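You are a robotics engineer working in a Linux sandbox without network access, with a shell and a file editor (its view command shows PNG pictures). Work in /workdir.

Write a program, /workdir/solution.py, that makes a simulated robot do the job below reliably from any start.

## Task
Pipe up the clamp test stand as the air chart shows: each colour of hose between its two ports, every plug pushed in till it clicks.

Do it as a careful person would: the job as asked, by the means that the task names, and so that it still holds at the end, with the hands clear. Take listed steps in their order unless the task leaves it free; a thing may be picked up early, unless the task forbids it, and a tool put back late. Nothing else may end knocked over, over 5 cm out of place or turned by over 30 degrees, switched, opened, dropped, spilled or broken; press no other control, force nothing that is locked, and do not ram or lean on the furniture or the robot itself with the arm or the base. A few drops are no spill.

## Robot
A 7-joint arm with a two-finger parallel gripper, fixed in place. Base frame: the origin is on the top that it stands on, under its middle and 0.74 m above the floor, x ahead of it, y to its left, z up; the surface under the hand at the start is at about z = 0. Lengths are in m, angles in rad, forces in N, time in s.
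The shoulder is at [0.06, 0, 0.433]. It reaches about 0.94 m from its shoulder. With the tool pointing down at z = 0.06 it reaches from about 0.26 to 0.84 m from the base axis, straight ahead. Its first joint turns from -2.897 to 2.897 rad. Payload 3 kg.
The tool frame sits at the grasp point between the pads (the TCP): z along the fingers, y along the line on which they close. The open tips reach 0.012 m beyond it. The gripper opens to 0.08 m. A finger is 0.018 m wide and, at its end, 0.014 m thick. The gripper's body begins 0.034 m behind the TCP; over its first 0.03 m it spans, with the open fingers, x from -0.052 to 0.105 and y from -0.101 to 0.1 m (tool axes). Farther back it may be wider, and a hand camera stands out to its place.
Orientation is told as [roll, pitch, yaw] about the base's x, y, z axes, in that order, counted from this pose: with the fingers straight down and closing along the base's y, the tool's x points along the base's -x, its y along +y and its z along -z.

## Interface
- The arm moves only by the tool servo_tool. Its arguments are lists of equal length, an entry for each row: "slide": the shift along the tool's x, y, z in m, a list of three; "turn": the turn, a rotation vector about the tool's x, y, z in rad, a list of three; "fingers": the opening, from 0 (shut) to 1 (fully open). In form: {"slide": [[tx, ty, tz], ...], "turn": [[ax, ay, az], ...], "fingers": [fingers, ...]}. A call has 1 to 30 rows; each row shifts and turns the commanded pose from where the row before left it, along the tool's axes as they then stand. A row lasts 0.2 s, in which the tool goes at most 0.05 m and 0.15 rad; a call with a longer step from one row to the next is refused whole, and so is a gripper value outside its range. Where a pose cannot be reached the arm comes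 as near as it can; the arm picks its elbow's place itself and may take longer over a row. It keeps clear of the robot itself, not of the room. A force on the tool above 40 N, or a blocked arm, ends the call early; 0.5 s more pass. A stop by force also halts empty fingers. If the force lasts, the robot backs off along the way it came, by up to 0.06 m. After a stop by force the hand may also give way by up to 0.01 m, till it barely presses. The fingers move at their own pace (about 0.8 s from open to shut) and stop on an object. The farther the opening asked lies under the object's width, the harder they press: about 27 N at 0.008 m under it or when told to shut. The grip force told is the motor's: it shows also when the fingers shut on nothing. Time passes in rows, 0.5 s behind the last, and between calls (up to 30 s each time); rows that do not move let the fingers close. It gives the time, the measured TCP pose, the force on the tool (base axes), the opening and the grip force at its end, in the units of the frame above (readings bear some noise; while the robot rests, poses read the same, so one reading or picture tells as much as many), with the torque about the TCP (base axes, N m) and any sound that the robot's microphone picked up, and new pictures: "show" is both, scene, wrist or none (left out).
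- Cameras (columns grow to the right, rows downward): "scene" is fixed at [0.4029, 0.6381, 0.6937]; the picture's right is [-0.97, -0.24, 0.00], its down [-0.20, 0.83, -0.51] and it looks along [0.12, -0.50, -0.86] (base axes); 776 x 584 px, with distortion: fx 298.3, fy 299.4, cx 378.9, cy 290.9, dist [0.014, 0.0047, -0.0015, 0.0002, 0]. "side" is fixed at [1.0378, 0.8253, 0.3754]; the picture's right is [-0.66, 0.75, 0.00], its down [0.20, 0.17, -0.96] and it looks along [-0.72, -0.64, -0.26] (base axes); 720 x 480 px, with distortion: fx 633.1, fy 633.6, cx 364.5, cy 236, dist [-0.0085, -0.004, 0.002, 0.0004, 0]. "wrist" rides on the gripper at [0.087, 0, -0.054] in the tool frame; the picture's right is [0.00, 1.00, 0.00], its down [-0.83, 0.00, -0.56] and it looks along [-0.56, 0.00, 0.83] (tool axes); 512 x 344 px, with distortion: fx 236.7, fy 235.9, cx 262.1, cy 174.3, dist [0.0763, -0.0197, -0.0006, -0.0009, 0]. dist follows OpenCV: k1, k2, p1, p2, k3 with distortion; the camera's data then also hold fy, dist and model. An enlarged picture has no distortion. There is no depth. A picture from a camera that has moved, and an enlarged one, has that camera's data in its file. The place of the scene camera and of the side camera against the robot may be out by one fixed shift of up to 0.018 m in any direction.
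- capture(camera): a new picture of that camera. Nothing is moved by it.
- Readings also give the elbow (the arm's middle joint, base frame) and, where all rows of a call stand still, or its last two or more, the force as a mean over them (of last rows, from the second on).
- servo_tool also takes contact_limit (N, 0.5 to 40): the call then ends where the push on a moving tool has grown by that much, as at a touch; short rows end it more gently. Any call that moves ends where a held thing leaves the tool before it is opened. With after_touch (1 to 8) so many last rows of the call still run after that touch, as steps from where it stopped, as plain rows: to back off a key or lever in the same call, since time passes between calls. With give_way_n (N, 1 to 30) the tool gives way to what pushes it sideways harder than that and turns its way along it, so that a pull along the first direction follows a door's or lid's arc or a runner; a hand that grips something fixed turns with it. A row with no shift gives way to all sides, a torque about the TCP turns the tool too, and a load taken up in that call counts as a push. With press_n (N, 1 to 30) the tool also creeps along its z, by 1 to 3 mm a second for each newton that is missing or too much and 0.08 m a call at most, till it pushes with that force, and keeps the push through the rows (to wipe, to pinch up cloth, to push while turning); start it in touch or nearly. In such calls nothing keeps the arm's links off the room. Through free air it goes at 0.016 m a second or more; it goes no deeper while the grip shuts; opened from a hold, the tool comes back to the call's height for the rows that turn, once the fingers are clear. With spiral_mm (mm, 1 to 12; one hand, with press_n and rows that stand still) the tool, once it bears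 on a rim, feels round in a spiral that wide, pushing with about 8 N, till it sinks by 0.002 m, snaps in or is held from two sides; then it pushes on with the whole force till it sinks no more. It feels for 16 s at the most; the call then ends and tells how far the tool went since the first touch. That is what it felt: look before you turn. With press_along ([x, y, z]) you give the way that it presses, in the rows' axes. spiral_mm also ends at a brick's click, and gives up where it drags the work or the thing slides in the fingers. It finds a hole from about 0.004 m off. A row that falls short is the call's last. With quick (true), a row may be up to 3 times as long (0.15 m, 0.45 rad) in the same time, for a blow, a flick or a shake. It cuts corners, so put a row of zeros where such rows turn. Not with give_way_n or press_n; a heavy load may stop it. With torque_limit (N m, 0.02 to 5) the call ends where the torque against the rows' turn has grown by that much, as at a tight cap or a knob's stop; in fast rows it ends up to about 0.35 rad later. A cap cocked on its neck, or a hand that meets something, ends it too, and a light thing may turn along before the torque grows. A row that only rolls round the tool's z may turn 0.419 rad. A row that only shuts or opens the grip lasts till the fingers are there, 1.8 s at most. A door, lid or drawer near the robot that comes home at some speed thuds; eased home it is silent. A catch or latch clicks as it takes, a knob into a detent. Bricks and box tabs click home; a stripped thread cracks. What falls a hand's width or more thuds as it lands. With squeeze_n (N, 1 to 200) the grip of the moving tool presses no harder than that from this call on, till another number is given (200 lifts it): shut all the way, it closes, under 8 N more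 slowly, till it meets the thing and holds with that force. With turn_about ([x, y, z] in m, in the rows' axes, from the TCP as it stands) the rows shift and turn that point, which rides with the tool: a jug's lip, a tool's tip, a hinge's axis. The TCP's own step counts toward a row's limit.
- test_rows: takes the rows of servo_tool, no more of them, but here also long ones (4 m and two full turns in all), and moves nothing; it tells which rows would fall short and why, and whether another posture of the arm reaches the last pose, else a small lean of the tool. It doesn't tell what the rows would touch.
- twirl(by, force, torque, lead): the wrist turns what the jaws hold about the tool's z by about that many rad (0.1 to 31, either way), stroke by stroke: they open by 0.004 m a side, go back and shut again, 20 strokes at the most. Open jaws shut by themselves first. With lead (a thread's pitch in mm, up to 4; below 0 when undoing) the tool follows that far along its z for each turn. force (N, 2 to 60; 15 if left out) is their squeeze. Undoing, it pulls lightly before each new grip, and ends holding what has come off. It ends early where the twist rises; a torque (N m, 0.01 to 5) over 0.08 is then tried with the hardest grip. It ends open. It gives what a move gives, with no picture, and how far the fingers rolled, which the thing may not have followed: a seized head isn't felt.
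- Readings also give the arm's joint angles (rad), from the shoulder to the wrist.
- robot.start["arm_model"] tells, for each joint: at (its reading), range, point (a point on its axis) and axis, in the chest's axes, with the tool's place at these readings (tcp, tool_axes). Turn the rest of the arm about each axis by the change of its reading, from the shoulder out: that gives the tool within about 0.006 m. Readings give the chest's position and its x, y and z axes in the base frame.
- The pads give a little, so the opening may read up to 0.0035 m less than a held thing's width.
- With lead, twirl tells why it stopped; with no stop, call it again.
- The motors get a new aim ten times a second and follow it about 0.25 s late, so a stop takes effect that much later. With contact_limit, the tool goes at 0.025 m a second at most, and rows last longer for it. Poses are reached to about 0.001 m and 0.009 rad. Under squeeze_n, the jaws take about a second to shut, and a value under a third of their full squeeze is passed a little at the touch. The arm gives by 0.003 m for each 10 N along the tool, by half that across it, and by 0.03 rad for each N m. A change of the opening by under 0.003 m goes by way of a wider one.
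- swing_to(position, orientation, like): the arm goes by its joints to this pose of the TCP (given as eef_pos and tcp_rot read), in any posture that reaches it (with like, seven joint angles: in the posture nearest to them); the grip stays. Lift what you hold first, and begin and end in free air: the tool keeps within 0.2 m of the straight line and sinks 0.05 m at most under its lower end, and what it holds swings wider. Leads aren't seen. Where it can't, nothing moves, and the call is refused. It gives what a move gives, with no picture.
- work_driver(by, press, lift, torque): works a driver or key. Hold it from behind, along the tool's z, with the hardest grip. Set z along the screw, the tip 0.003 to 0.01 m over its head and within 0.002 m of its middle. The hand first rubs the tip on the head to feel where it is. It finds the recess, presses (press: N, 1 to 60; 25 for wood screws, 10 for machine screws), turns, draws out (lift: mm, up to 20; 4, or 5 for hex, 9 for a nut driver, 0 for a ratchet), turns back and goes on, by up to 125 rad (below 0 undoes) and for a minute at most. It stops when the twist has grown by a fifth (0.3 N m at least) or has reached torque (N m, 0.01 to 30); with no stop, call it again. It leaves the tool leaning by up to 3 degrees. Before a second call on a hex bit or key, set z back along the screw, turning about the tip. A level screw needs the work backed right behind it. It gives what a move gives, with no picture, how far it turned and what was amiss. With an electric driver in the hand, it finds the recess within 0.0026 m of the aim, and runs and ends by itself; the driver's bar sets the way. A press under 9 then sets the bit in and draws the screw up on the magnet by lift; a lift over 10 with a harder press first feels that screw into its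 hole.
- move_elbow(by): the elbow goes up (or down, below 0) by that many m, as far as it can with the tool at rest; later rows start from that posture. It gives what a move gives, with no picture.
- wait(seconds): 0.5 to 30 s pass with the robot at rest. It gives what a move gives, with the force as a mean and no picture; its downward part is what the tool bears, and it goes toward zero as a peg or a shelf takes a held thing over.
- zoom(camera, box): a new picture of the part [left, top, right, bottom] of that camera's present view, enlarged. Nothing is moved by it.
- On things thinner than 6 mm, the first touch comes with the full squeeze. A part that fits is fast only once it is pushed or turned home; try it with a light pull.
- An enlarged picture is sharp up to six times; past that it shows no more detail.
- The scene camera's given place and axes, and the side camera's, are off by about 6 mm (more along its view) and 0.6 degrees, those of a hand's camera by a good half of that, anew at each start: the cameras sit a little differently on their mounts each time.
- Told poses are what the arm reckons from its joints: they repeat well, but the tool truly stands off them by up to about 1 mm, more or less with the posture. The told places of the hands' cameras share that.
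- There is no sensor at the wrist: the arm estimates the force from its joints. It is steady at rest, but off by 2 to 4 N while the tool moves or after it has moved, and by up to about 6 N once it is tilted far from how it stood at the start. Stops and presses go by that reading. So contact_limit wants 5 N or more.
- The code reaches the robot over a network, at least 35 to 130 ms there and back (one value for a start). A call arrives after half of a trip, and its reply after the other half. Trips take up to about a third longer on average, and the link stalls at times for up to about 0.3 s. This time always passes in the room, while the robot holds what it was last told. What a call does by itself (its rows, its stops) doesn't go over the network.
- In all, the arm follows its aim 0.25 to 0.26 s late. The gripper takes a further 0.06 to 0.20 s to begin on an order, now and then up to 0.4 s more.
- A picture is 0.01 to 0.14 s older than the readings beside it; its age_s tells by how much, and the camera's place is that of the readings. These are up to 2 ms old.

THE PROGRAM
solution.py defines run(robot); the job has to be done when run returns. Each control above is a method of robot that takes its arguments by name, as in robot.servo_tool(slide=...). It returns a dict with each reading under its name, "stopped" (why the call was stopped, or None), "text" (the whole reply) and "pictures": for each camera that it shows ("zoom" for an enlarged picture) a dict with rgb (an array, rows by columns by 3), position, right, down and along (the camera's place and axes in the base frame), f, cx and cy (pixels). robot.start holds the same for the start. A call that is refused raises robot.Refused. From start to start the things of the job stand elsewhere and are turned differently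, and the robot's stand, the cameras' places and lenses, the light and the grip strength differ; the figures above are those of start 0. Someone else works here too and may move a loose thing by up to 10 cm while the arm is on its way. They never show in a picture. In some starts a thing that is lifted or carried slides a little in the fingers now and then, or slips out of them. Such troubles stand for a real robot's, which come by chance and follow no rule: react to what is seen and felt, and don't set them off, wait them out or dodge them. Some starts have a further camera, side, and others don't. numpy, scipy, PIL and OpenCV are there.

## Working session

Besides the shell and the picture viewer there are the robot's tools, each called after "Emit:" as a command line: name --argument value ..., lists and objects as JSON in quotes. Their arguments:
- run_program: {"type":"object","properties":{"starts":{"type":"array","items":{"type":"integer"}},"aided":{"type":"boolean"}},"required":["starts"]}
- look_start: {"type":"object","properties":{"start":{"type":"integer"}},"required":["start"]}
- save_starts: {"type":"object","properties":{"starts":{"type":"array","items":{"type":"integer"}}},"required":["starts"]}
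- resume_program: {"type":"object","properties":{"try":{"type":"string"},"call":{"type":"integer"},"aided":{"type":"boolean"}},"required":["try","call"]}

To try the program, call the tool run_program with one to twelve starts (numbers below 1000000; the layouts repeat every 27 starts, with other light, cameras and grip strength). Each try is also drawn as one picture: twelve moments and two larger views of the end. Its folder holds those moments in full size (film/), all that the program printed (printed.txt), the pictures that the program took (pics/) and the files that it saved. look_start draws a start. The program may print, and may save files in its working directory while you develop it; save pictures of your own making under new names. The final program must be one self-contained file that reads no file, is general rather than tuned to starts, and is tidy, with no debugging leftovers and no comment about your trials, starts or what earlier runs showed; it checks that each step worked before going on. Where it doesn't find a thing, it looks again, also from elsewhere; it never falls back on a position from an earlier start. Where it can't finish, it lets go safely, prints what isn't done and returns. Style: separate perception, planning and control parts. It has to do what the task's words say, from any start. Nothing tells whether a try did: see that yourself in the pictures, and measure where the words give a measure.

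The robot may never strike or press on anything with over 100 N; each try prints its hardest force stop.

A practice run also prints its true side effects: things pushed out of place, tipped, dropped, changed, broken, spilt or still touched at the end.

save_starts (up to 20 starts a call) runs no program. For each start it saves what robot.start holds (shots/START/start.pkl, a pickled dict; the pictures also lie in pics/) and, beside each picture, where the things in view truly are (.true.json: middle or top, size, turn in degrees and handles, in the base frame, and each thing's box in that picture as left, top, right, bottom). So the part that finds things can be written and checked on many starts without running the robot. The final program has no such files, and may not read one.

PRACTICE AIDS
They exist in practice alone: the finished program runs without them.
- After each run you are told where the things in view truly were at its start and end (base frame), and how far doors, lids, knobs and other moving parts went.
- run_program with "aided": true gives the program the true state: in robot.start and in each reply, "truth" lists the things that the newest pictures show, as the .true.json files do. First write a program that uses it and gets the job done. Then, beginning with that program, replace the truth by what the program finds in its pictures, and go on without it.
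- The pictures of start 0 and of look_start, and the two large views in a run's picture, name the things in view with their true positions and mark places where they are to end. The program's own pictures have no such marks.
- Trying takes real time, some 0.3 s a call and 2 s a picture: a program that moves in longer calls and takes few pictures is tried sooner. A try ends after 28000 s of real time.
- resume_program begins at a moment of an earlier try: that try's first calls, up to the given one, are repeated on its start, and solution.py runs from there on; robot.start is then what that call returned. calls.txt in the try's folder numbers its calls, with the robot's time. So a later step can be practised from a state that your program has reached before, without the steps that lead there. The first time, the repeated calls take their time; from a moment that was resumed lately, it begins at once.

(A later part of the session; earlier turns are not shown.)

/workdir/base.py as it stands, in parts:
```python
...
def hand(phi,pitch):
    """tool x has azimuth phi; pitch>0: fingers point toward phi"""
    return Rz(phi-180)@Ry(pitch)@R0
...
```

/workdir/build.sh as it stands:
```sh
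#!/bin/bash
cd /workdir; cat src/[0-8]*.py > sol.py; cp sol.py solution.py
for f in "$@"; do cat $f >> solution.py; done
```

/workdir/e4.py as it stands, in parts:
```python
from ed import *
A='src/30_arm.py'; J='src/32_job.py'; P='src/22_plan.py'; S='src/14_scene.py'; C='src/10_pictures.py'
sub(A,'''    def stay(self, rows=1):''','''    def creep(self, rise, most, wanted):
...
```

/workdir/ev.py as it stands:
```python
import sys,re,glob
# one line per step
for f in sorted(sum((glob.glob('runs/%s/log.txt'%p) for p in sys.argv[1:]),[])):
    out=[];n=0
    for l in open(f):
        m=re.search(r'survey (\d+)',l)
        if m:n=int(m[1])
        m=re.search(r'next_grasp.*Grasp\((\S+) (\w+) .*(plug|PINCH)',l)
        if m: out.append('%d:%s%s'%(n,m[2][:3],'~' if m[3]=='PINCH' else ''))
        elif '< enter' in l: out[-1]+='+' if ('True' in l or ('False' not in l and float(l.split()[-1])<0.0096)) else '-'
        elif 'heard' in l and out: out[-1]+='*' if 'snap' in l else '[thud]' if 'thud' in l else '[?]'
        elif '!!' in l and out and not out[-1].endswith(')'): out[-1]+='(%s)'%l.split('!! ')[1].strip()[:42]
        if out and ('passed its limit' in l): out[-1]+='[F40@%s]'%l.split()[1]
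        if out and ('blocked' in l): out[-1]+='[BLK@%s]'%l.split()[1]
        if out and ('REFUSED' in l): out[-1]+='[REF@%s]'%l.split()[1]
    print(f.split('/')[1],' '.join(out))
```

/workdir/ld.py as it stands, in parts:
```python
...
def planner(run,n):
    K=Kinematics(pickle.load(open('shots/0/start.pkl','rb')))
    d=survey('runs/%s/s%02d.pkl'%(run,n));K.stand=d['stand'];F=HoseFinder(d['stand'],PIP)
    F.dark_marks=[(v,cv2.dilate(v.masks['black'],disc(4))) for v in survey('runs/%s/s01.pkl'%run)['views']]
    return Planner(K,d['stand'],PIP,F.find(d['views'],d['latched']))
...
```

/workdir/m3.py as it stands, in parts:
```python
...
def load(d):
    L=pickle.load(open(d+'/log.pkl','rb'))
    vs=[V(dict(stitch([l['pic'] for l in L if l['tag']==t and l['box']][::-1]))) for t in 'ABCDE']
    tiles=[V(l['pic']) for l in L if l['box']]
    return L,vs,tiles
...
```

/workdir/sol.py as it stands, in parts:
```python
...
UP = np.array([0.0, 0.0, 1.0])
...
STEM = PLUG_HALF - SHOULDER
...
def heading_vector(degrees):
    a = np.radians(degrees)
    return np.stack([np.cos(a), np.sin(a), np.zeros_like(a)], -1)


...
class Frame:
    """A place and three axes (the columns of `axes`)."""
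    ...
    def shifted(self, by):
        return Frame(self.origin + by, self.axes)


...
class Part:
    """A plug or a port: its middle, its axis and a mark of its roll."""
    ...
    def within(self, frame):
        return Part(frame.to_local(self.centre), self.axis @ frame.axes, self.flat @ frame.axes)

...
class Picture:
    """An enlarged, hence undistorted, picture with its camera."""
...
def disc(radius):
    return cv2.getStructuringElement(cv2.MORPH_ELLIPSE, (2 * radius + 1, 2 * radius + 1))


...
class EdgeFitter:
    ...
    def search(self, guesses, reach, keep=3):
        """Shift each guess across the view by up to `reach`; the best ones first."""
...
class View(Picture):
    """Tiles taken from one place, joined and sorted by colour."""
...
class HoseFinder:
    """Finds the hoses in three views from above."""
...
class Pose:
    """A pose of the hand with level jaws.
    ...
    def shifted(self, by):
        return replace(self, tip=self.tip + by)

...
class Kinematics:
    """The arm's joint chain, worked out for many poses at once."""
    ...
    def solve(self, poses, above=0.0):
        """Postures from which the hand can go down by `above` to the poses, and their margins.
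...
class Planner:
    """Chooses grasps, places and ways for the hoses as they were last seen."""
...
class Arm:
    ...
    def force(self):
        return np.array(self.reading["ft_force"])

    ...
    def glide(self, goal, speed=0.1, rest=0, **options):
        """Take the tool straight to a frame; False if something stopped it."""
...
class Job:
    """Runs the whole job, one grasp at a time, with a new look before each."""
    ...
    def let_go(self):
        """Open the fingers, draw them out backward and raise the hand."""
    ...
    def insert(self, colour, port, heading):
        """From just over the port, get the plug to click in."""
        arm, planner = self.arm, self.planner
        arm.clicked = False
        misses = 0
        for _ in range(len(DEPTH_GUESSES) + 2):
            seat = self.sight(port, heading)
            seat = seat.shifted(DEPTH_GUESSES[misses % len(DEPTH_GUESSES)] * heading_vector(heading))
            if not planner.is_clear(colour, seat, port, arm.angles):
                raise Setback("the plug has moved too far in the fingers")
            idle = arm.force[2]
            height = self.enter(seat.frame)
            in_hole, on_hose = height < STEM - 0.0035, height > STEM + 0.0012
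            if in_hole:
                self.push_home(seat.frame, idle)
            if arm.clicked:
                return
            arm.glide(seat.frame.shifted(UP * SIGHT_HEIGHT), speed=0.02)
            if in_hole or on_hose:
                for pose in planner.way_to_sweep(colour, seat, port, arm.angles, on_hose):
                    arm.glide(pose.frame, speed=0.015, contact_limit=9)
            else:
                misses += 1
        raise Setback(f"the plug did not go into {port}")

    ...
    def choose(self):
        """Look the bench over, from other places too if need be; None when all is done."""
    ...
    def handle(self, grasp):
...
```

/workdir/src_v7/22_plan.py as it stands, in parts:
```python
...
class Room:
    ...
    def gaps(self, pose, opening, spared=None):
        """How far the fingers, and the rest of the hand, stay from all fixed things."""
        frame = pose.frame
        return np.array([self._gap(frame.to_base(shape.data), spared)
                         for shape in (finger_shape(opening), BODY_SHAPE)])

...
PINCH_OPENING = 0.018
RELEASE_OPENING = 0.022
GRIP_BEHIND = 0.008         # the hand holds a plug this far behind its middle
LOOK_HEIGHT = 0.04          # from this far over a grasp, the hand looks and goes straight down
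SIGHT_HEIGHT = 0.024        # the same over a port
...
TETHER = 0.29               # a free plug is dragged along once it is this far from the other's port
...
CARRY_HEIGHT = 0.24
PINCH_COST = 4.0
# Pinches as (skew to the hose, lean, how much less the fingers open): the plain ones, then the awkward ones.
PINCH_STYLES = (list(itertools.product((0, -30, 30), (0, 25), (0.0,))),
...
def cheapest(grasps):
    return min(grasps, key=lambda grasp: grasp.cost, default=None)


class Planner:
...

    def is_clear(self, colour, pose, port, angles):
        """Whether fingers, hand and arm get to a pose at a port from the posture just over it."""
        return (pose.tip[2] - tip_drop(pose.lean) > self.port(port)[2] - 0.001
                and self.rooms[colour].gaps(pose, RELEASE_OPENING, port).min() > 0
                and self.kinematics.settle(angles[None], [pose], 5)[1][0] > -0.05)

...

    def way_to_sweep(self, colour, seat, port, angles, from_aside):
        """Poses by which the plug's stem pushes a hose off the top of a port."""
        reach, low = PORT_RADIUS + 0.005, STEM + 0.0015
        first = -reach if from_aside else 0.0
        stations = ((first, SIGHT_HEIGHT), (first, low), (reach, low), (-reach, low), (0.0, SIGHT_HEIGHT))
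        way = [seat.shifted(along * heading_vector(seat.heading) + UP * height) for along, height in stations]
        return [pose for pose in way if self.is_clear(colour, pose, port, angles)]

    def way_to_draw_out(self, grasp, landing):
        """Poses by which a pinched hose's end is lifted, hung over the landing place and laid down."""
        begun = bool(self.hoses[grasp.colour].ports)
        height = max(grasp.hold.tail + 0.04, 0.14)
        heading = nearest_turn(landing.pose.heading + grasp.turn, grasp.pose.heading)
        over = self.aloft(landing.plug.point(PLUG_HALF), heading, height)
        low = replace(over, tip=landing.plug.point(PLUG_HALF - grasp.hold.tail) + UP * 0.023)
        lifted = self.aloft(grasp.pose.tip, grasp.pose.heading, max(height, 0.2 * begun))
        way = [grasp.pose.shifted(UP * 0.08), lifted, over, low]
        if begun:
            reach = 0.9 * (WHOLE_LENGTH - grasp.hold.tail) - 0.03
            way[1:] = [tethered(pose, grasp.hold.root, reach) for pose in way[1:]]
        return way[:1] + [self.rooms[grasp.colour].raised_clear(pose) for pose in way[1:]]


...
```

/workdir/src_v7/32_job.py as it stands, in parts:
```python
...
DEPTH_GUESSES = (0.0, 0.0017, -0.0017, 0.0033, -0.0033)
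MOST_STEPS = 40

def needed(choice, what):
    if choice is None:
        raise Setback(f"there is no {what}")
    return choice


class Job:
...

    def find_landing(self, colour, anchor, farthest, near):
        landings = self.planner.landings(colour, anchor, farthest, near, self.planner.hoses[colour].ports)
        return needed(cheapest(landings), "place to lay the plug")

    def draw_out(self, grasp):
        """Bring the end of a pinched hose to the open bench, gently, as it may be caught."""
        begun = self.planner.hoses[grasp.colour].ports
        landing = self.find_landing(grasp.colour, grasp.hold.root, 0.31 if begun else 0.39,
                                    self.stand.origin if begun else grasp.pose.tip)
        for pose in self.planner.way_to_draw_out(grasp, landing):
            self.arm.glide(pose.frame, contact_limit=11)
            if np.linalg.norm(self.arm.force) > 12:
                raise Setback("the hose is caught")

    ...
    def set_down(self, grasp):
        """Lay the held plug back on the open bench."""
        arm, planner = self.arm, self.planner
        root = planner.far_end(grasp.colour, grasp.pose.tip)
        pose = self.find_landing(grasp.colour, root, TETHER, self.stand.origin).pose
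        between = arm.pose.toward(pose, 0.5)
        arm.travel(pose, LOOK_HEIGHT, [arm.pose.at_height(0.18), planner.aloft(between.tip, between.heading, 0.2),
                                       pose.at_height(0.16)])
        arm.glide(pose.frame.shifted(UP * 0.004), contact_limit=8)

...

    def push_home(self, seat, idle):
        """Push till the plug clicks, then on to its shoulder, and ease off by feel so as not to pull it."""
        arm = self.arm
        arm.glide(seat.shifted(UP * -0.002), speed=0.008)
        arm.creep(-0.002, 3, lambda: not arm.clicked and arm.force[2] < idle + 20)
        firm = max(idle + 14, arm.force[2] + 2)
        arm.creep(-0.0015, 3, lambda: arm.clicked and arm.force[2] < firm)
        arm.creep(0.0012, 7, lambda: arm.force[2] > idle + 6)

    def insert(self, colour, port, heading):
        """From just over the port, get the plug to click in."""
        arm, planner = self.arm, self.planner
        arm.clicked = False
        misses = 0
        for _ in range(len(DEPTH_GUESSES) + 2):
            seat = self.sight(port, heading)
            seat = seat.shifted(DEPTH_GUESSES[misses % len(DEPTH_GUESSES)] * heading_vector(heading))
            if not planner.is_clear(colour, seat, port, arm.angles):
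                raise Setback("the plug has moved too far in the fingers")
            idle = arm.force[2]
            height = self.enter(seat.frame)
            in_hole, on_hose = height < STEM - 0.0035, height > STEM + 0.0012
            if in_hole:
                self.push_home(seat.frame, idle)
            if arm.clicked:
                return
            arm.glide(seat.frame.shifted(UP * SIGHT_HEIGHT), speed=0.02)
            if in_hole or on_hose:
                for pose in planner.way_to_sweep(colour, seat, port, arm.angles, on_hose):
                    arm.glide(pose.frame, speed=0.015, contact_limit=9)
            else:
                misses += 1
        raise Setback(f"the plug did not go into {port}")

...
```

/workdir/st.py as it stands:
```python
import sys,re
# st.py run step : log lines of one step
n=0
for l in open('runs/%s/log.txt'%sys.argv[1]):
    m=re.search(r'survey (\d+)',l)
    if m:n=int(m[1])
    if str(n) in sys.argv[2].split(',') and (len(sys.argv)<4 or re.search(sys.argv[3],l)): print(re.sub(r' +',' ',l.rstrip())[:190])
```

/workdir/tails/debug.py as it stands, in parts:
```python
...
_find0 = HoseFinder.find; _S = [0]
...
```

View /workdir/v/a.jpg

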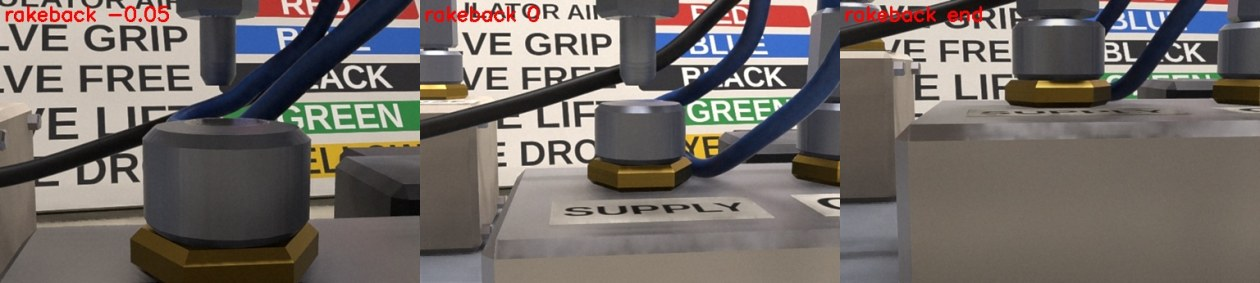

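```bash
cd /workdir && cat ed.py && cat > e5.py <<'E'
def sub(f,a,b):
    s=open(f).read(); assert s.count(a)==1,(f,a,s.count(a)); open(f,'w').write(s.replace(a,b))
def between(f,a,b,new):
    s=open(f).read(); i=s.index(a); j=s.index(b,i); open(f,'w').write(s[:i]+new+s[j:])
P='src/22_plan.py';J='src/32_job.py'
between(P,'    def way_to_sweep','    def way_to_draw_out','''    def way_to_sweep(self, colour, seat, port, angles, strokes):
        """Poses by which the plug's stem pushes a hose off the top of a port, each stroke as far as there is room."""
        def station(along, height):
            return seat.shifted(along * heading_vector(seat.heading) + UP * height)

        def has_room(along, height=SWEEP_LOW):
            return self.is_clear(colour, station(along, height), port, angles)

        ends = [[0.0, *itertools.takewhile(has_room, np.linspace(0, end, 9))][-1] for end in strokes]
        way = [(0.0, SWEEP_HIGH), (ends[0], SWEEP_HIGH)] if ends[0] else []
        way += [(end, SWEEP_LOW) for end in ends] + [(ends[-1], SIGHT_HEIGHT), (0.0, SIGHT_HEIGHT)]
        return [station(*place) for place in way if has_room(*place)]

''')
sub(P,'PINCH_COST = 4.0\n','''SWEEP_LOW, SWEEP_HIGH = STEM + 0.0015, 0.05     # over a seat: to push a hose with the stem, and to pass over it
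PINCH_COST = 4.0
''')
sub(P,'''    def is_clear(self''','''    def best_landing(self, colour, anchor, farthest, near, heading=None):
        """The best of those, or None; given the hand's heading, one that winds little hose round the hand."""
        landings = self.landings(colour, anchor, farthest, near, self.hoses[colour].ports)
        for landing in landings if heading is not None else []:
            landing.cost += (max(abs(landing.pose.heading - heading) - 90, 0) / 60) ** 2
        return cheapest(landings)

    def is_clear(self''')
between(J,'    def find_landing','    def draw_out','''    def find_landing(self, *wishes):
        return needed(self.planner.best_landing(*wishes), "place to lay the plug")

''')
sub(J,'root, TETHER, self.stand.origin).pose','root, TETHER, self.stand.origin, arm.pose.heading).pose')
sub(J,'MOST_STEPS = 40','''# Strokes of the plug, along the hand's heading, that clear a port of a hose; a springy hose needs long ones.
SWEEPS = ((0.0, 0.014, -0.014), (0.022, -0.05), (-0.022, 0.05), (0.03, -0.07), (-0.03, 0.07))
PUSH = 16                   # more than a click takes, and too little to squash a hose under the plug
MOST_THRUSTS = 8
MOST_STEPS = 40''')
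sub(J,'def push_home(self, seat, idle):','def push_home(self, seat, idle, most):')
sub(J,'arm.force[2] < idle + 20)','arm.force[2] < idle + most)')
sub(J,'''        misses = 0
        for _ in range(len(DEPTH_GUESSES) + 2):''','''        misses = jams = 0
        for _ in range(MOST_THRUSTS):''')
sub(J,'self.push_home(seat.frame, idle)','self.push_home(seat.frame, idle, PUSH + jams)')
sub(J,'''                for pose in planner.way_to_sweep(colour, seat, port, arm.angles, on_hose):
                    arm.glide(pose.frame, speed=0.015, contact_limit=9)
''','''                jams = max(jams, int(on_hose))
                for pose in planner.way_to_sweep(colour, seat, port, arm.angles, SWEEPS[jams % len(SWEEPS)]):
                    arm.glide(pose.frame, speed=0.02, contact_limit=9)
                jams += 1
''')
E
python e5.py && ./build.sh && cat > t18.py <<'E'
from ld import *
import re
# room for sweeps at all seats of some runs
for run in ('028_start148','028_start141'):
    n=0;seen=set()
    for l in open('runs/%s/log.txt'%run):
        m=re.search(r'survey (\d+)',l)
        if m:n=int(m[1])
        m=re.search(r'next_grasp.*Grasp\(\S+ (\w+)',l)
        if m:c=m[1]
        m=re.search(r'< sight (.*) (\S+) -> Pose\(\[(.*)\] h(\S+) l(\S+)\)',l)
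        if m and m[1] not in seen:
            seen.add(m[1]);P=planner(run,n);seat=Pose(np.array(m[3].split(),float),float(m[4]),float(m[5]))
            q=P.kinematics.solve([seat],SIGHT_HEIGHT)[0][0];t=time.time()
            print(m[1],m[4],[[ (round(1000*(p.tip-seat.tip)@heading_vector(seat.heading)),round(1000*(p.tip-seat.tip)[2])) for p in P.way_to_sweep(c,seat,m[1],q,s)] for s in SWEEPS[3:]],round(time.time()-t,1))
E
python t18.py
```

```text
def sub(f,a,b):
    f='src/'+f if '/' not in f else f
    s=open(f).read(); assert s.count(a)==1,(f,a,s.count(a)); open(f,'w').write(s.replace(a,b))
def between(f,a,b,new):
    f='src/'+f if '/' not in f else f
    s=open(f).read(); i=s.index(a); j=s.index(b,i) if b else len(s); open(f,'w').write(s[:i]+new+s[j:])
clamp OPEN 152 [[(0, 50), (30, 50), (30, 14), (-18, 14), (-18, 24), (0, 24)], [(0, 50), (-22, 50), (-22, 14), (70, 14), (70, 24), (0, 24)]] 0.2
valve FREE 148 [[(0, 50), (30, 50), (30, 14), (-70, 14), (-70, 24), (0, 24)], [(0, 50), (-30, 50), (-30, 14), (70, 14), (70, 24), (0, 24)]] 0.2
pin unit DOWN 388 [[(0, 50), (30, 50), (30, 14), (-18, 14), (-18, 24), (0, 24)], [(0, 50), (-22, 50), (-22, 14), (70, 14), (70, 24), (0, 24)]] 0.2
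valve DROP 460 [[(0, 50), (30, 50), (30, 14), (-61, 14), (-61, 24), (0, 24)], [(0, 50), (-30, 50), (-30, 14), (70, 14), (70, 24), (0, 24)]] 0.2
pin unit UP 416 [[(0, 50), (30, 50), (30, 14), (-70, 14), (-70, 24), (0, 24)], [(0, 50), (-30, 50), (-30, 14), (61, 14), (61, 24), (0, 24)]] 0.2
valve LIFT 448 [[(0, 50), (30, 50), (30, 14), (-18, 14), (-18, 24), (0, 24)], [(0, 50), (-19, 50), (-19, 14), (70, 14), (70, 24), (0, 24)]] 0.2
clamp CLOSE 392 [[(0, 50), (30, 50), (30, 14), (-35, 14), (-35, 24), (0, 24)], [(0, 50), (-30, 50), (-30, 14), (70, 14), (70, 24), (0, 24)]] 0.2
valve GRIP 80 [[(0, 50), (30, 50), (30, 14), (-18, 14), (-18, 24), (0, 24)], [(0, 50), (-22, 50), (-22, 14), (70, 14), (70, 24), (0, 24)]] 0.2
regulator AIR 136 [[(0, 50), (30, 50), (30, 14), (-70, 14), (-70, 24), (0, 24)], [(0, 50), (-30, 50), (-30, 14), (70, 14), (70, 24), (0, 24)]] 0.2
valve SUPPLY 84 [[(0, 50), (30, 50), (30, 14), (-26, 14), (-26, 24), (0, 24)], [(0, 50), (-30, 50), (-30, 14), (70, 14), (70, 24), (0, 24)]] 0.2
clamp OPEN 152 [[(0, 50), (30, 50), (30, 14), (-18, 14), (-18, 24), (0, 24)], [(0, 50), (-22, 50), (-22, 14), (70, 14), (70, 24), (0, 24)]] 0.2
valve FREE 136 [[(0, 50), (30, 50), (30, 14), (-70, 14), (-70, 24), (0, 24)], [(0, 50), (-30, 50), (-30, 14), (70, 14), (70, 24), (0, 24)]] 0.2
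clamp CLOSE 108 [[(0, 50), (30, 50), (30, 14), (-61, 14), (-61, 24), (0, 24)], [(0, 50), (-30, 50), (-30, 14), (70, 14), (70, 24), (0, 24)]] 0.2
valve GRIP 88 [[(0, 50), (30, 50), (30, 14), (-18, 14), (-18, 24), (0, 24)], [(0, 50), (-23, 50), (-23, 14), (70, 14), (70, 24), (0, 24)]] 0.2
regulator AIR 144 [[(0, 50), (30, 50), (30, 14), (-70, 14), (-70, 24), (0, 24)], [(0, 50), (-30, 50), (-30, 14), (70, 14), (70, 24), (0, 24)]] 0.2
valve SUPPLY 80 [[(0, 50), (30, 50), (30, 14), (-26, 14), (-26, 24), (0, 24)], [(0, 50), (-30, 50), (-30, 14), (70, 14), (70, 24), (0, 24)]] 0.2
pin unit DOWN 392 [[(0, 50), (30, 50), (30, 14), (-70, 14), (-70, 24), (0, 24)], [(0, 50), (-30, 50), (-30, 14), (70, 14), (70, 24), (0, 24)]] 0.2
valve DROP 464 [[(0, 50), (30, 50), (30, 14), (-70, 14), (-70, 24), (0, 24)], [(0, 50), (-30, 50), (-30, 14), (70, 14), (70, 24), (0, 24)]] 0.2
pin unit UP 432 [[(0, 50), (30, 50), (30, 14), (-70, 14), (-70, 24), (0, 24)], [(0, 50), (-30, 50), (-30, 14), (70, 14), (70, 24), (0, 24)]] 0.2
valve LIFT 92 [[(0, 50), (30, 50), (30, 14), (-70, 14), (-70, 24), (0, 24)], [(0, 50), (-30, 50), (-30, 14), (70, 14), (70, 24), (0, 24)]] 0.2
```

```bash
cd /workdir && python - <<'E'
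from ed import *
P='22_plan.py'
sub(P,'def is_clear(self, colour, pose, port, angles):','def is_clear(self, colour, pose, port, angles, opening=RELEASE_OPENING):')
sub(P,'self.rooms[colour].gaps(pose, RELEASE_OPENING, port).min() > 0\n','self.rooms[colour].gaps(pose, opening, port).min() > 0\n')
sub(P,'station(along, height), port, angles)','station(along, height), port, angles, HOLD_OPENING)')
sub(P,'RELEASE_OPENING = 0.022\n','HOLD_OPENING = 0.012\nRELEASE_OPENING = 0.022\n')
E
./build.sh; sed -i 's/for s in SWEEPS\[3:\]/for s in SWEEPS[3:4]/' t18.py; python t18.py
```

```text
clamp OPEN 152 [[(0, 50), (30, 50), (30, 14), (-26, 14), (-26, 24), (0, 24)]] 0.1
valve FREE 148 [[(0, 50), (30, 50), (30, 14), (-70, 14), (-70, 24), (0, 24)]] 0.1
pin unit DOWN 388 [[(0, 50), (30, 50), (30, 14), (-18, 14), (-18, 24), (0, 24)]] 0.1
valve DROP 460 [[(0, 50), (30, 50), (30, 14), (-61, 14), (-61, 24), (0, 24)]] 0.1
pin unit UP 416 [[(0, 50), (30, 50), (30, 14), (-70, 14), (-70, 24), (0, 24)]] 0.1
valve LIFT 448 [[(0, 50), (30, 50), (30, 14), (-70, 14), (-70, 24), (0, 24)]] 0.1
clamp CLOSE 392 [[(0, 50), (30, 50), (30, 14), (-35, 14), (-35, 24), (0, 24)]] 0.1
valve GRIP 80 [[(0, 50), (30, 50), (30, 14), (-70, 14), (-70, 24), (0, 24)]] 0.1
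regulator AIR 136 [[(0, 50), (30, 50), (30, 14), (-70, 14), (-70, 24), (0, 24)]] 0.1
valve SUPPLY 84 [[(0, 50), (30, 50), (30, 14), (-70, 14), (-70, 24), (0, 24)]] 0.1
clamp OPEN 152 [[(0, 50), (30, 50), (30, 14), (-26, 14), (-26, 24), (0, 24)]] 0.1
valve FREE 136 [[(0, 50), (30, 50), (30, 14), (-70, 14), (-70, 24), (0, 24)]] 0.1
clamp CLOSE 108 [[(0, 50), (30, 50), (30, 14), (-61, 14), (-61, 24), (0, 24)]] 0.1
valve GRIP 88 [[(0, 50), (30, 50), (30, 14), (-70, 14), (-70, 24), (0, 24)]] 0.1
regulator AIR 144 [[(0, 50), (30, 50), (30, 14), (-70, 14), (-70, 24), (0, 24)]] 0.1
valve SUPPLY 80 [[(0, 50), (30, 50), (30, 14), (-70, 14), (-70, 24), (0, 24)]] 0.1
pin unit DOWN 392 [[(0, 50), (30, 50), (30, 14), (-70, 14), (-70, 24), (0, 24)]] 0.1
valve DROP 464 [[(0, 50), (30, 50), (30, 14), (-70, 14), (-70, 24), (0, 24)]] 0.1
pin unit UP 432 [[(0, 50), (30, 50), (30, 14), (-70, 14), (-70, 24), (0, 24)]] 0.1
valve LIFT 92 [[(0, 50), (30, 50), (30, 14), (-70, 14), (-70, 24), (0, 24)]] 0.1
```

```bash
cd /workdir && python st.py 028_start148 14 'fit|seat|c76[5-9]' | cut -c1-170; cat > tails/resume.py <<'E'

class _R:
    def __init__(s, r, start): s._r=r; s.start=start
    def __getattr__(s, n): return getattr(s._r, n)
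def run(robot):
    RUN,N,FIT,colour,port,heading='028_start148',14,54,'red','regulator AIR',136.
    def pic(d,mount):
        d=dict(d);d['rgb']=cv2.imdecode(d['rgb'],1);return Picture(d,mount)
    def survey(n):
        d=pickle.load(open('/workdir/runs/%s/s%02d.pkl'%(RUN,n),'rb'));d['stand']=Frame(**d['stand']);d['views']=[View([pic(t,d['mount']) for t in T],d['cast']) for T in d['tiles']];return d
    st=dict(robot.start); st['pictures']=robot.capture(camera='wrist')['pictures']
    K=Kinematics(pickle.load(open('/workdir/shots/0/start.pkl','rb')))
    globals()['Kinematics']=lambda s:K
    job=Job(_R(robot,st)); arm=job.arm; d=survey(N)
    job.stand=K.stand=d['stand']; arm.mount=d['mount']; job.cast=d['cast']; job.latched=d['latched']
    job.piping=dict(red=['valve SUPPLY','regulator AIR'],blue=['valve GRIP','clamp CLOSE'],black=['valve FREE','clamp OPEN'],green=['valve LIFT','pin unit UP'],yellow=['valve DROP','pin unit DOWN'])
    F=job.finder=HoseFinder(job.stand,job.piping)
    F.dark_marks=[(v,cv2.dilate(v.masks['black'],disc(4))) for v in survey(1)['views']]
    job.planner=Planner(K,job.stand,job.piping,_find0(F,d['views'],job.latched))
    f=pickle.load(open('/workdir/runs/%s/f%03d.pkl'%(RUN,FIT),'rb'))
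    job.held=Part(**f['part']).within(Frame(**f['aim'])); arm.opening=0; arm.holding=.008
    job.insert(colour,port,heading); job.latched.add(port); job.let_go()
    for _ in range(2):
        g=job.choose()
        if g is None: print('done'); return
        job.handle(g)
E
./build.sh tails/debug.py tails/resume.py
```

```text
 930.2 c748 fit 52 plug_edges q0.80 Part([0.4649 0.324 0.0067] [0.998 0.056 0.028]) moved [-0.4659 -0.5203 -0.304 ] tool [-29.6 0.5 40.2] ang 46.6 -0.2
 937.7 c753 fit 53 plug_edges q0.79 Part([0.4646 0.3232 0.0768] [0.998 0.057 0.028]) moved [-0.2977 -0.7734 0.063 ] tool [-1.1 0.8 11.9] ang 45.0 -0.1
 937.7 c753 fit 54 plug_edges q0.80 Part([0.4647 0.3232 0.077 ] [0.998 0.057 0.031]) moved [-0.2567 -0.7795 0.3131] tool [-0.9 0.8 11.8] ang 45.2 -0.1
 937.7 c753 < first_seat red Part([-0.0009 0.0008 0.0118] [ 0.709 -0.001 0.705]) regulator AIR -> Pose([0.6349 0.1893 0.0757] h136 l-45.2) Part([0.7797 0.3877 0.007 ] [0.
 975.2 c765 swing [0.6536, 0.243, 0.2499] h148 l-24 F [0.8, 1.7, 1.2] w 0.0145
 976.5 c766 swing [0.6349, 0.1898, 0.1998] h136 l-45 F [-0.5, 2.0, -0.3] w 0.0145
 977.5 c767 swing [0.635, 0.1897, 0.0996] h136 l-45 F [2.2, 0.8, 2.6] w 0.0145
 978.3 c768 servo [0.6349, 0.1898, 0.0997] h136 l-45 F [2.6, 0.4, 2.5] w 0.0145
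 978.3 c769 fit 55 plug_edges q0.62 Part([0.6414 0.1834 0.0901] [-0.012 -0.011 -1. ]) moved [-0.4977 -0.19 -1.8794] tool [ 0.6 0.3 13. ] ang 45.2 -1.0
 978.3 c769 fit 56 plug_edges q0.69 Part([0.6416 0.1831 0.0901] [-0.026 0.009 -1. ]) moved [-0.3241 -0.4541 -1.8845] tool [ 0.4 0.2 13.2] ang 46.6 -0.7
 978.3 c769 fit 57 port_edges q0.74 Part([0.6416 0.1834 0.0579] [ 0. -0. 1.]) moved [-0.2663 -0.1503 -0.5847] tool [23.3 0.5 35.8] ang -134.8 -0.0
 978.3 c769 < sight regulator AIR 136.000 -> Pose([0.6351 0.1893 0.077 ] h136 l-45.2)
```

Emit:
resume_program --try "028_start148" --call 767

```text
start 148: the program ran to its end; ended at 1069 s after 98 calls; force stops 0; side effects: none; picture: runs/032_start148/film.png
truly, at the start (base frame, m): green air hose middle [0.4, 0.413, 0.004]; green air plug middle [0.621, 0.406, 0.007], turned -91.0 degrees; green air plug middle [0.18, 0.413, 0.007], turned -91.0 degrees; black air hose middle [0.501, 0.389, 0.004]; black air plug middle [0.719, 0.364, 0.007], turned -98.0 degrees; black air plug middle [0.281, 0.389, 0.007], turned -86.0 degrees; red air hose middle [0.246, 0.305, 0.004]; red air plug middle [0.466, 0.321, 0.007], turned -86.0 degrees; red air plug middle [0.025, 0.296, 0.007], turned -87.0 degrees; yellow air hose middle [0.502, 0.305, 0.004]; yellow air plug middle [0.722, 0.318, 0.007], turned -86.0 degrees; yellow air plug middle [0.282, 0.285, 0.007], turned -85.0 degrees; blue air hose middle [0.283, 0.254, 0.004]; blue air plug middle [0.503, 0.261, 0.007], turned -89.0 degrees; blue air plug middle [0.062, 0.252, 0.007], turned -89.0 degrees; air chart middle [0.434, -0.099, 0.133], turned -174.0 degrees
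truly, at the end (base frame, m): green air hose middle [0.306, 0.141, 0.09]; green air plug middle [0.277, 0.116, 0.08], turned -65.0 degrees; green air plug middle [0.388, 0.177, 0.068], turned 59.0 degrees; black air hose middle [0.586, 0.155, 0.089]; black air plug middle [0.662, 0.091, 0.08], turned 61.0 degrees; black air plug middle [0.43, 0.177, 0.068], turned -158.0 degrees; red air hose middle [0.615, 0.242, 0.109]; red air plug middle [0.642, 0.183, 0.068], turned 78.0 degrees; red air plug middle [0.514, 0.177, 0.068], turned -32.0 degrees; yellow air hose middle [0.261, 0.132, 0.088]; yellow air plug middle [0.188, 0.116, 0.08], turned -91.0 degrees; yellow air plug middle [0.346, 0.177, 0.068], turned 72.0 degrees; blue air hose middle [0.513, 0.174, 0.108]; blue air plug middle [0.573, 0.091, 0.081], turned 179.0 degrees; blue air plug middle [0.472, 0.177, 0.068], turned -9.0 degrees
done
```

```bash
cd /workdir; grep -v fit runs/032_start148/log.txt | sed 's/  */ /g' | cut -c1-130 | head -34; python ev.py '032*'; python st.py 028_start155 12 'fit|sight|!!|seat' | cut -c1-180;  python st.py 028_start146 4 'fit|!!|grasp|w 0.01' | cut -c1-180
```

```text
 981.1 c1 servo [0.6348, 0.1895, 0.0996] h136 l-45 F [2.5, 0.5, 2.8] w 0.0145 
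 981.1 c2 < sight regulator AIR 136.000 -> Pose([0.6346 0.19 0.0767] h136 l-46.4)
 982.4 c3 servo [0.6347, 0.1899, 0.093] h136 l-46 F [1.0, 1.8, 0.6] w 0.0145 
 984.2 c4 servo [0.6347, 0.1903, 0.0853] h136 l-46 F [0.0, 1.5, 5.5] w 0.0145 
 984.2 c4 < enter . -> 0.009
 985.9 c5 servo [0.6345, 0.1904, 0.0798] h136 l-47 F [-2.1, 0.6, 13.2] w 0.0145 
 986.9 c6 servo [0.6349, 0.1901, 0.0764] h136 l-47 F [-1.7, -0.1, 12.0] w 0.0145 heard: snap
 987.6 c7 servo [0.6348, 0.1901, 0.0762] h136 l-47 F [0.2, -0.6, 15.4] w 0.0145 
 988.4 c8 servo [0.6348, 0.1901, 0.0762] h136 l-47 F [-0.4, -0.8, 18.1] w 0.0145 
 989.1 c9 servo [0.6348, 0.1901, 0.0762] h136 l-47 F [0.4, -0.5, 15.4] w 0.0145 
 989.9 c10 servo [0.6349, 0.1901, 0.0762] h136 l-46 F [-2.2, -1.3, 13.2] w 0.0145 
 990.6 c11 servo [0.6349, 0.19, 0.0762] h136 l-46 F [1.4, 0.0, 9.7] w 0.0145 
 991.4 c12 servo [0.6349, 0.19, 0.0762] h136 l-46 F [2.8, 0.7, 4.5] w 0.0145 
 991.4 c12 > let_go
 992.9 c13 servo [0.6349, 0.1901, 0.0762] h136 l-46 F [0.0, 1.0, 1.0] w 0.0224 
 994.3 c14 servo [0.6186, 0.2052, 0.0956] h136 l-46 F [0.2, 1.8, -1.6] w 0.0224 
 995.4 c15 servo [0.5919, 0.2298, 0.1301] h136 l-46 F [1.2, -0.5, -0.8] w 0.0224 
 997.8 c16 servo [0.5918, 0.23, 0.3007] h136 l-46 F [0.3, -0.1, 1.4] w 0.0224 
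 999.3 c17 servo [0.5919, 0.2298, 0.3005] h136 l-46 F [0.0, -0.4, 0.9] w 0.0799 
1001.3 c18 swing [0.5349, 0.2391, 0.3343] h184 l-20 F [2.2, 2.3, 0.8] w 0.0799 
1002.9 c19 swing [0.4764, 0.2489, 0.3686] h223 l10 F [-0.2, 0.1, 0.7] w 0.0799 
1005.0 c20 swing [0.3598, 0.2676, 0.4376] h270 l22 F [2.1, 2.7, 0.4] w 0.0799 
1005.8 c21 servo [0.3598, 0.2677, 0.4375] h270 l22 F [2.0, 2.4, 0.6] w 0.0799 
1008.0 c28 swing [0.5403, 0.2682, 0.4374] h270 l22 F [-1.1, -1.7, 0.4] w 0.0799 
1008.7 c29 servo [0.5392, 0.2678, 0.4373] h270 l22 F [-0.9, -1.6, 0.6] w 0.0799 
1010.8 c36 swing [0.4294, 0.4194, 0.4228] h270 l40 F [-1.0, 0.6, -0.3] w 0.0799 
1011.5 c37 servo [0.4295, 0.4193, 0.4227] h270 l40 F [-1.2, 1.1, -0.8] w 0.0799 
1011.5 c43 survey 1 red 215 {'regulator AIR'} [0.651 0.37 0.007] h126 t0
1011.5 c43 < next_grasp . -> Grasp(2.2 red Pose([0.6557 0.3632 0.016 ] h126 l45.0) plug tail 0.00)
1011.5 c43 > take_plug
1017.1 c44 servo [0.4295, 0.4193, 0.4227] h270 l40 F [-0.8, 1.0, -0.4] w 0.0502 
1019.6 c45 swing [0.6561, 0.3633, 0.2398] h137 l45 F [-1.3, 0.7, -0.6] w 0.0502 
1021.0 c46 swing [0.6556, 0.3628, 0.0561] h126 l45 F [0.2, 0.5, 1.6] w 0.0502 
1021.8 c47 servo [0.6556, 0.363, 0.0562] h126 l45 F [0.2, 0.0, 1.1] w 0.0502 
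 865.0 c683 fit 55 plug_edges q0.85 Part([0.6341 0.3215 0.007 ] [ 0.999 -0.038 0.019]) moved [-0.5026 0.9321 -0.0082] tool [-29.4 -0.9 40. ] ang 46.1 2.2
 872.8 c688 fit 56 plug_edges q0.83 Part([0.634 0.3203 0.0768] [ 0.999 -0.047 0.021]) moved [-0.1101 -1.1982 -0.1602] tool [-0.9 1.2 12.1] ang 45.1 0.5
 872.8 c688 fit 57 plug_edges q0.84 Part([0.634 0.3203 0.0766] [ 0.999 -0.047 0.023]) moved [-0.1314 -1.1956 -0.3466] tool [-1. 1.2 12.2] ang 45.2 0.5
 872.8 c688 < first_seat red Part([-0.001 0.0012 0.0122] [0.709 0.009 0.705]) regulator AIR -> Pose([0.6483 0.1881 0.0759] h396 l-45.2) Part([0.4047 0.346 0.007 ] [-0.821 0.57 0. ]
 906.8 c704 fit 58 plug_edges q0.63 Part([0.6408 0.1827 0.0914] [ 0.008 -0.006 -1. ]) moved [-0.6546 1.0494 -0.6308] tool [-0.5 -0. 12.6] ang 45.4 0.5
 906.8 c704 fit 59 plug_edges q0.81 Part([0.641 0.1829 0.0913] [ 0.063 0.03 -0.998]) moved [-0.3894 1.2563 -0.6682] tool [-0.2 -0. 12.4] ang 49.2 0.7
 906.8 c704 fit 60 port_edges q0.73 Part([0.6408 0.1825 0.0578] [-0. -0. 1.]) moved [-0.6385 0.9167 -0.7026] tool [23.3 0.1 36.3] ang -134.8 -0.0
 906.8 c704 < sight regulator AIR 396.000 -> Pose([0.6485 0.1881 0.0752] h396 l-49.2)
 906.8 c704 !! plug_in the plug has moved too far in the fingers
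 289.7 c262 < next_grasp . -> Grasp(0.9 blue Pose([0.5449 0.2832 0.016 ] h102 l45.0) plug tail 0.00)
 303.9 c268 fit 19 plug_edges q0.74 Part([0.5423 0.2922 0.0073] [-0.26 0.965 0.027]) moved [-0.8628 1.1901 0.3259] tool [-27.8 -0.6 41. ] ang 46.6 -3.1
 309.8 c271 servo [0.5442, 0.2849, 0.0157] h105 l47 F [0.7, -1.3, -0.1] w 0.0117
 311.8 c272 servo [0.5444, 0.2849, 0.0855] h105 l47 F [0.5, -2.0, -0.6] w 0.0117
 311.8 c273 fit 20 plug_edges q0.33 Part([0.5421 0.2923 0.0773] [-0.27 0.962 0.026]) moved [-0.2738 0.038 0.0207] tool [-0.6 -0.3 12.1] ang 44.9 -0.6
 311.8 c273 fit 21 plug_edges q0.42 Part([0.541 0.2961 0.0768] [-0.264 0.895 0.361]) moved [-1.3285 3.8431 -0.532 ] tool [ 1.7 -0.3 15.3] ang 64.6 -1.2
 311.8 c273 !! take_plug the plug is not properly in the fingers
 315.5 c274 swing [0.5444, 0.2842, 0.1797] h110 l47 F [2.0, -1.9, -1.4] w 0.012
 317.4 c275 swing [0.5389, 0.2877, 0.199] h159 l6 F [0.6, -1.7, 1.9] w 0.012
 319.2 c276 swing [0.5331, 0.2897, 0.1602] h115 l45 F [-0.1, -0.5, 0.0] w 0.012
 320.4 c277 swing [0.533, 0.2897, 0.0559] h110 l45 F [2.1, -0.8, -0.1] w 0.012
 322.4 c278 servo [0.5333, 0.2901, 0.0199] h110 l45 F [0.3, -0.5, -0.5] w 0.012Traceback (most recent call last):
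  File "/workdir/ev.py", line 10, in <module>
    elif '< enter' in l: out[-1]+='+' if ('True' in l or ('False' not in l and float(l.split()[-1])<0.0096)) else '-'
                         ~~~^^^^
IndexError: list index out of range
```

```bash
cd /workdir && grep -c '< enter' runs/032_start148/log.txt; sed -i "s/='028_start148',14,54,'red','regulator AIR',136./='028_start148',15,62,'red','valve SUPPLY',84./" tails/resume.py && ./build.sh tails/debug.py tails/resume.py
```

```text
2
```

Emit:
resume_program --try "028_start148" --call 843

```text
start 148: the program ran to its end; ended at 1141 s after 84 calls; force stops 0; side effects: none; picture: runs/033_start148/film.png
truly, at the start (base frame, m): green air hose middle [0.4, 0.413, 0.004]; green air plug middle [0.621, 0.406, 0.007], turned -91.0 degrees; green air plug middle [0.18, 0.413, 0.007], turned -91.0 degrees; black air hose middle [0.501, 0.389, 0.004]; black air plug middle [0.719, 0.364, 0.007], turned -98.0 degrees; black air plug middle [0.281, 0.389, 0.007], turned -86.0 degrees; red air hose middle [0.246, 0.305, 0.004]; red air plug middle [0.466, 0.321, 0.007], turned -86.0 degrees; red air plug middle [0.025, 0.296, 0.007], turned -87.0 degrees; yellow air hose middle [0.502, 0.305, 0.004]; yellow air plug middle [0.722, 0.318, 0.007], turned -86.0 degrees; yellow air plug middle [0.282, 0.285, 0.007], turned -85.0 degrees; blue air hose middle [0.283, 0.254, 0.004]; blue air plug middle [0.503, 0.261, 0.007], turned -89.0 degrees; blue air plug middle [0.062, 0.252, 0.007], turned -89.0 degrees; air chart middle [0.434, -0.099, 0.133], turned -174.0 degrees
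truly, at the end (base frame, m): green air hose middle [0.306, 0.141, 0.09]; green air plug middle [0.277, 0.116, 0.08], turned -65.0 degrees; green air plug middle [0.388, 0.177, 0.068], turned 59.0 degrees; black air hose middle [0.583, 0.145, 0.077]; black air plug middle [0.662, 0.091, 0.08], turned 61.0 degrees; black air plug middle [0.43, 0.177, 0.068], turned -158.0 degrees; red air hose middle [0.634, 0.184, 0.086]; red air plug middle [0.642, 0.183, 0.07], turned 71.0 degrees; red air plug middle [0.514, 0.177, 0.068], turned 52.0 degrees; yellow air hose middle [0.261, 0.132, 0.088]; yellow air plug middle [0.188, 0.116, 0.08], turned -91.0 degrees; yellow air plug middle [0.346, 0.177, 0.068], turned 72.0 degrees; blue air hose middle [0.517, 0.164, 0.108]; blue air plug middle [0.573, 0.091, 0.081], turned 179.0 degrees; blue air plug middle [0.472, 0.177, 0.068], turned -10.0 degrees
done
```

```bash
cd /workdir; grep -v fit runs/033_start148/log.txt | sed 's/  */ /g' | cut -c1-130 | head -64
```

```text
1057.2 c1 servo [0.5159, 0.1902, 0.0998] h84 l-48 F [-1.0, 2.4, -0.6] w 0.0139 
1057.2 c2 < sight valve SUPPLY 84.000 -> Pose([0.5159 0.1914 0.076 ] h84 l-48.4)
1058.5 c3 servo [0.5156, 0.1917, 0.0924] h84 l-48 F [-0.3, 1.6, 2.6] w 0.0139 
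1060.3 c4 servo [0.5158, 0.1912, 0.0843] h84 l-49 F [-0.7, 0.0, 6.5] w 0.0139 
1060.3 c4 < enter . -> 0.008
1062.0 c5 servo [0.5159, 0.1911, 0.0793] h84 l-49 F [-4.9, -0.3, 17.0] w 0.0139 
1062.8 c6 servo [0.5159, 0.1911, 0.0793] h84 l-49 F [-3.9, -0.2, 14.9] w 0.0139 
1063.5 c7 servo [0.5158, 0.191, 0.0793] h84 l-49 F [-3.5, 0.1, 12.3] w 0.0139 
1064.3 c8 servo [0.5158, 0.191, 0.0793] h84 l-48 F [-2.5, 0.3, 9.1] w 0.0139 
1065.0 c9 servo [0.5157, 0.1909, 0.0794] h84 l-48 F [-0.9, 1.0, 2.7] w 0.0139 
1066.8 c10 servo [0.5156, 0.1917, 0.0999] h84 l-48 F [0.9, 2.2, -0.4] w 0.0139 
1068.1 c11 servo [0.5157, 0.1913, 0.0907] h84 l-48 F [-1.6, 1.4, 4.6] w 0.0139 
1069.4 c12 servo [0.5168, 0.2044, 0.091] h84 l-48 F [0.2, 1.7, 2.1] w 0.0139 
1071.6 c13 servo [0.5142, 0.178, 0.0903] h84 l-48 F [1.0, 3.7, 0.5] w 0.0139 
1072.7 c14 servo [0.5147, 0.1776, 0.1003] h84 l-48 F [0.4, 3.6, -1.7] w 0.0139 
1074.1 c15 servo [0.5158, 0.1912, 0.1] h84 l-48 F [-1.4, 1.7, -1.2] w 0.0139 
1074.8 c16 servo [0.5157, 0.1913, 0.1] h84 l-48 F [-1.2, 2.0, -1.0] w 0.0139 
1074.8 c17 < sight valve SUPPLY 84.000 -> Pose([0.5154 0.1913 0.0763] h84 l-48.2)
1076.2 c18 servo [0.515, 0.1912, 0.0927] h84 l-48 F [-0.3, 2.8, 0.6] w 0.0139 
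1078.0 c19 servo [0.5154, 0.1915, 0.0846] h84 l-48 F [0.4, 0.6, 5.4] w 0.0139 
1078.0 c19 < enter . -> 0.008
1079.7 c20 servo [0.5156, 0.1914, 0.0794] h84 l-48 F [-2.7, -0.3, 19.0] w 0.0139 
1080.5 c21 servo [0.5156, 0.1914, 0.0793] h84 l-48 F [-2.0, -0.2, 16.9] w 0.0139 
1081.2 c22 servo [0.5156, 0.1913, 0.0793] h84 l-48 F [-1.5, -0.4, 13.6] w 0.0139 
1082.0 c23 servo [0.5156, 0.1913, 0.0793] h84 l-48 F [-0.6, -0.3, 10.9] w 0.0139 
1082.7 c24 servo [0.5155, 0.1912, 0.0794] h84 l-48 F [1.1, 0.4, 3.9] w 0.0139 
1084.5 c25 servo [0.5153, 0.192, 0.1001] h84 l-48 F [1.9, 1.8, -0.6] w 0.0139 
1086.5 c26 servo [0.5153, 0.1915, 0.1268] h84 l-48 F [0.4, 2.2, -1.4] w 0.0139 
1088.2 c27 servo [0.5174, 0.213, 0.1269] h84 l-48 F [-0.3, 0.2, 0.2] w 0.0139 
1090.6 c28 servo [0.5173, 0.2129, 0.0918] h84 l-48 F [-0.4, 2.5, 1.0] w 0.0139 
1094.7 c29 servo [0.5099, 0.1416, 0.092] h84 l-48 F [-0.5, 4.9, 1.0] w 0.0125 
1095.9 c30 servo [0.5103, 0.1411, 0.1015] h84 l-48 F [-0.5, 6.7, 0.0] w 0.0125 
1099.0 c31 servo [0.515, 0.1908, 0.1015] h84 l-48 F [0.3, 2.1, 0.0] w 0.0125 
1099.8 c32 servo [0.5149, 0.1908, 0.1015] h84 l-48 F [0.2, 1.8, -0.2] w 0.0125 
1099.8 c33 < sight valve SUPPLY 84.000 -> Pose([0.5161 0.1918 0.0751] h84 l-48.4)
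1101.3 c34 servo [0.5156, 0.1912, 0.0925] h84 l-48 F [-0.6, 3.0, 1.8] w 0.0125 
1103.1 c35 servo [0.5158, 0.1915, 0.0849] h84 l-48 F [-0.1, 1.7, 5.8] w 0.0125 
1103.1 c35 < enter . -> 0.010
1104.6 c36 servo [0.516, 0.1912, 0.1003] h84 l-48 F [0.8, 2.5, -0.8] w 0.0125 
1105.4 c37 servo [0.5161, 0.1912, 0.1002] h84 l-48 F [0.7, 2.9, -1.0] w 0.0125 
1105.4 c38 < sight valve SUPPLY 84.000 -> Pose([0.516 0.192 0.0751] h84 l-48.4)
1107.0 c39 servo [0.5163, 0.193, 0.0928] h84 l-48 F [-0.7, 3.4, 0.3] w 0.0125 
1108.8 c40 servo [0.5166, 0.193, 0.0882] h84 l-48 F [-2.3, 3.1, 0.4] w 0.0125 STOP stopped in row 6: the force on the tool changed
1108.8 c40 < enter . -> 0.013
1110.0 c41 servo [0.5153, 0.1938, 0.0983] h84 l-49 F [-0.7, 1.9, -0.3] w 0.0125 
1110.8 c42 servo [0.5154, 0.1939, 0.0983] h84 l-49 F [-0.5, 1.9, -0.2] w 0.0125 
1110.8 c43 < sight valve SUPPLY 84.000 -> Pose([0.5164 0.1907 0.0774] h84 l-45.4)
1112.2 c44 servo [0.5155, 0.1893, 0.0936] h84 l-46 F [0.6, 3.0, -2.1] w 0.0125 
1113.9 c45 servo [0.5159, 0.1904, 0.0845] h84 l-46 F [-0.5, 4.6, 4.0] w 0.0125 
1113.9 c45 < enter . -> 0.007
1115.7 c46 servo [0.5156, 0.1904, 0.077] h84 l-46 F [-3.4, 5.7, 11.0] w 0.0125 heard: snap
1116.4 c47 servo [0.516, 0.1904, 0.0761] h84 l-46 F [-4.6, 4.4, 12.9] w 0.0125 
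1117.2 c48 servo [0.516, 0.1904, 0.076] h84 l-46 F [-6.1, 4.0, 18.0] w 0.0125 
1117.9 c49 servo [0.516, 0.1904, 0.076] h84 l-46 F [-5.5, 4.4, 15.3] w 0.0125 
1118.7 c50 servo [0.5159, 0.1903, 0.0761] h84 l-46 F [-2.3, 4.7, 11.1] w 0.0125 
1119.4 c51 servo [0.5159, 0.1903, 0.0761] h84 l-46 F [-4.2, 4.5, 8.7] w 0.0125 
1120.2 c52 servo [0.5159, 0.1903, 0.0761] h84 l-45 F [-3.1, 4.8, 2.8] w 0.0125 
1120.2 c52 > let_go
1121.3 c53 servo [0.5152, 0.1888, 0.076] h84 l-45 F [-0.5, 2.4, 1.6] w 0.0215 
1122.7 c54 servo [0.5175, 0.2098, 0.0972] h84 l-45 F [0.9, 1.7, -0.7] w 0.0215 
1123.8 c55 servo [0.5214, 0.2463, 0.1324] h84 l-45 F [0.1, 0.8, -2.1] w 0.0215 
1126.2 c56 servo [0.5214, 0.2456, 0.2989] h84 l-45 F [0.4, 1.1, -0.9] w 0.0215 
1128.1 c57 servo [0.5216, 0.2453, 0.2991] h84 l-45 F [0.7, 1.1, -1.2] w 0.0795 
1130.0 c58 swing [0.4813, 0.2515, 0.3334] h137 l-25 F [0.9, 0.8, 0.4] w 0.0795 
```

```bash
cd /workdir && cat > ent.py <<'E'
import sys,re,glob,numpy as np
R=[]
for f in sorted(sum((glob.glob('runs/%s/log.txt'%p) for p in sys.argv[1:]),[])):
    L=open(f).read().splitlines()
    for i,l in enumerate(L):
        if '< sight' not in l or '< enter' not in L[min(i+3,len(L)-1)]: continue
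        z=float(re.search(r'Pose\(\[\s*\S+\s+\S+\s+([\d.]+)',l)[1])
        def pf(x):
            m=re.search(r'servo \[(.*?)\].*F \[(.*?)\]',x); return eval(m[1])[2],eval(m[2])[2]
        h,F=pf(L[i+2]); F0=pf(L[i+1])[1]
        R.append((round((h-z)*1000,1),round(F-F0),'STOP'*('STOP' in L[i+2]),'snap'*any('snap' in x for x in L[i+4:i+9]),f.split('/')[1][9:],l.split()[1]))
R.sort(); print(np.histogram([r[0] for r in R],np.arange(6,18,.5)))
for r in R:
    if 9.3<r[0]<12.4: print(*r)
E
python ent.py '021*' '024*' '028*' '033*'
```

```text
(array([  1,   3,  40,  88, 138,  68,  11,   4,   1,   1,   3,   5,  11,
         6,  10,   0,   1,   1,   2,   5,   5,   0,   1]), array([ 6. ,  6.5,  7. ,  7.5,  8. ,  8.5,  9. ,  9.5, 10. , 10.5, 11. ,
       11.5, 12. , 12.5, 13. , 13.5, 14. , 14.5, 15. , 15.5, 16. , 16.5,
       17. , 17.5]))
9.5 4   148 c1296
9.7 4   148 c1313
9.8 4   148 c33
9.8 7   16 c110
10.0 8   148 c565
10.7 1 STOP  121 c614
11.4 -1 STOP  15 c248
11.4 1 STOP  15 c258
11.4 3 STOP  148 c2006
11.5 2 STOP  148 c2021
11.6 0 STOP  15 c334
11.6 2 STOP  148 c2016
11.9 0 STOP  16 c197
11.9 1 STOP  16 c115
12.0 -1 STOP  127 c396
12.0 1 STOP  15 c263
12.1 1 STOP  121 c624
12.2 -1 STOP  151 c244
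12.2 1 STOP  116 c155
12.2 1 STOP  155 c378
12.2 2 STOP  15 c253
12.3 3 STOP  148 c2001
```

```bash
cd /workdir && sed -i 's/height < STEM - 0.0035/height < STEM - 0.0026/' src/32_job.py && sed -i 's/<0.0096/<0.0104/' ev.py && rm -rf src_v8 && cp -r src src_v8 && ./build.sh tails/debug.py && awk 'length>120' sol.py; python -c "import sol"
```

```text
(no output)
```

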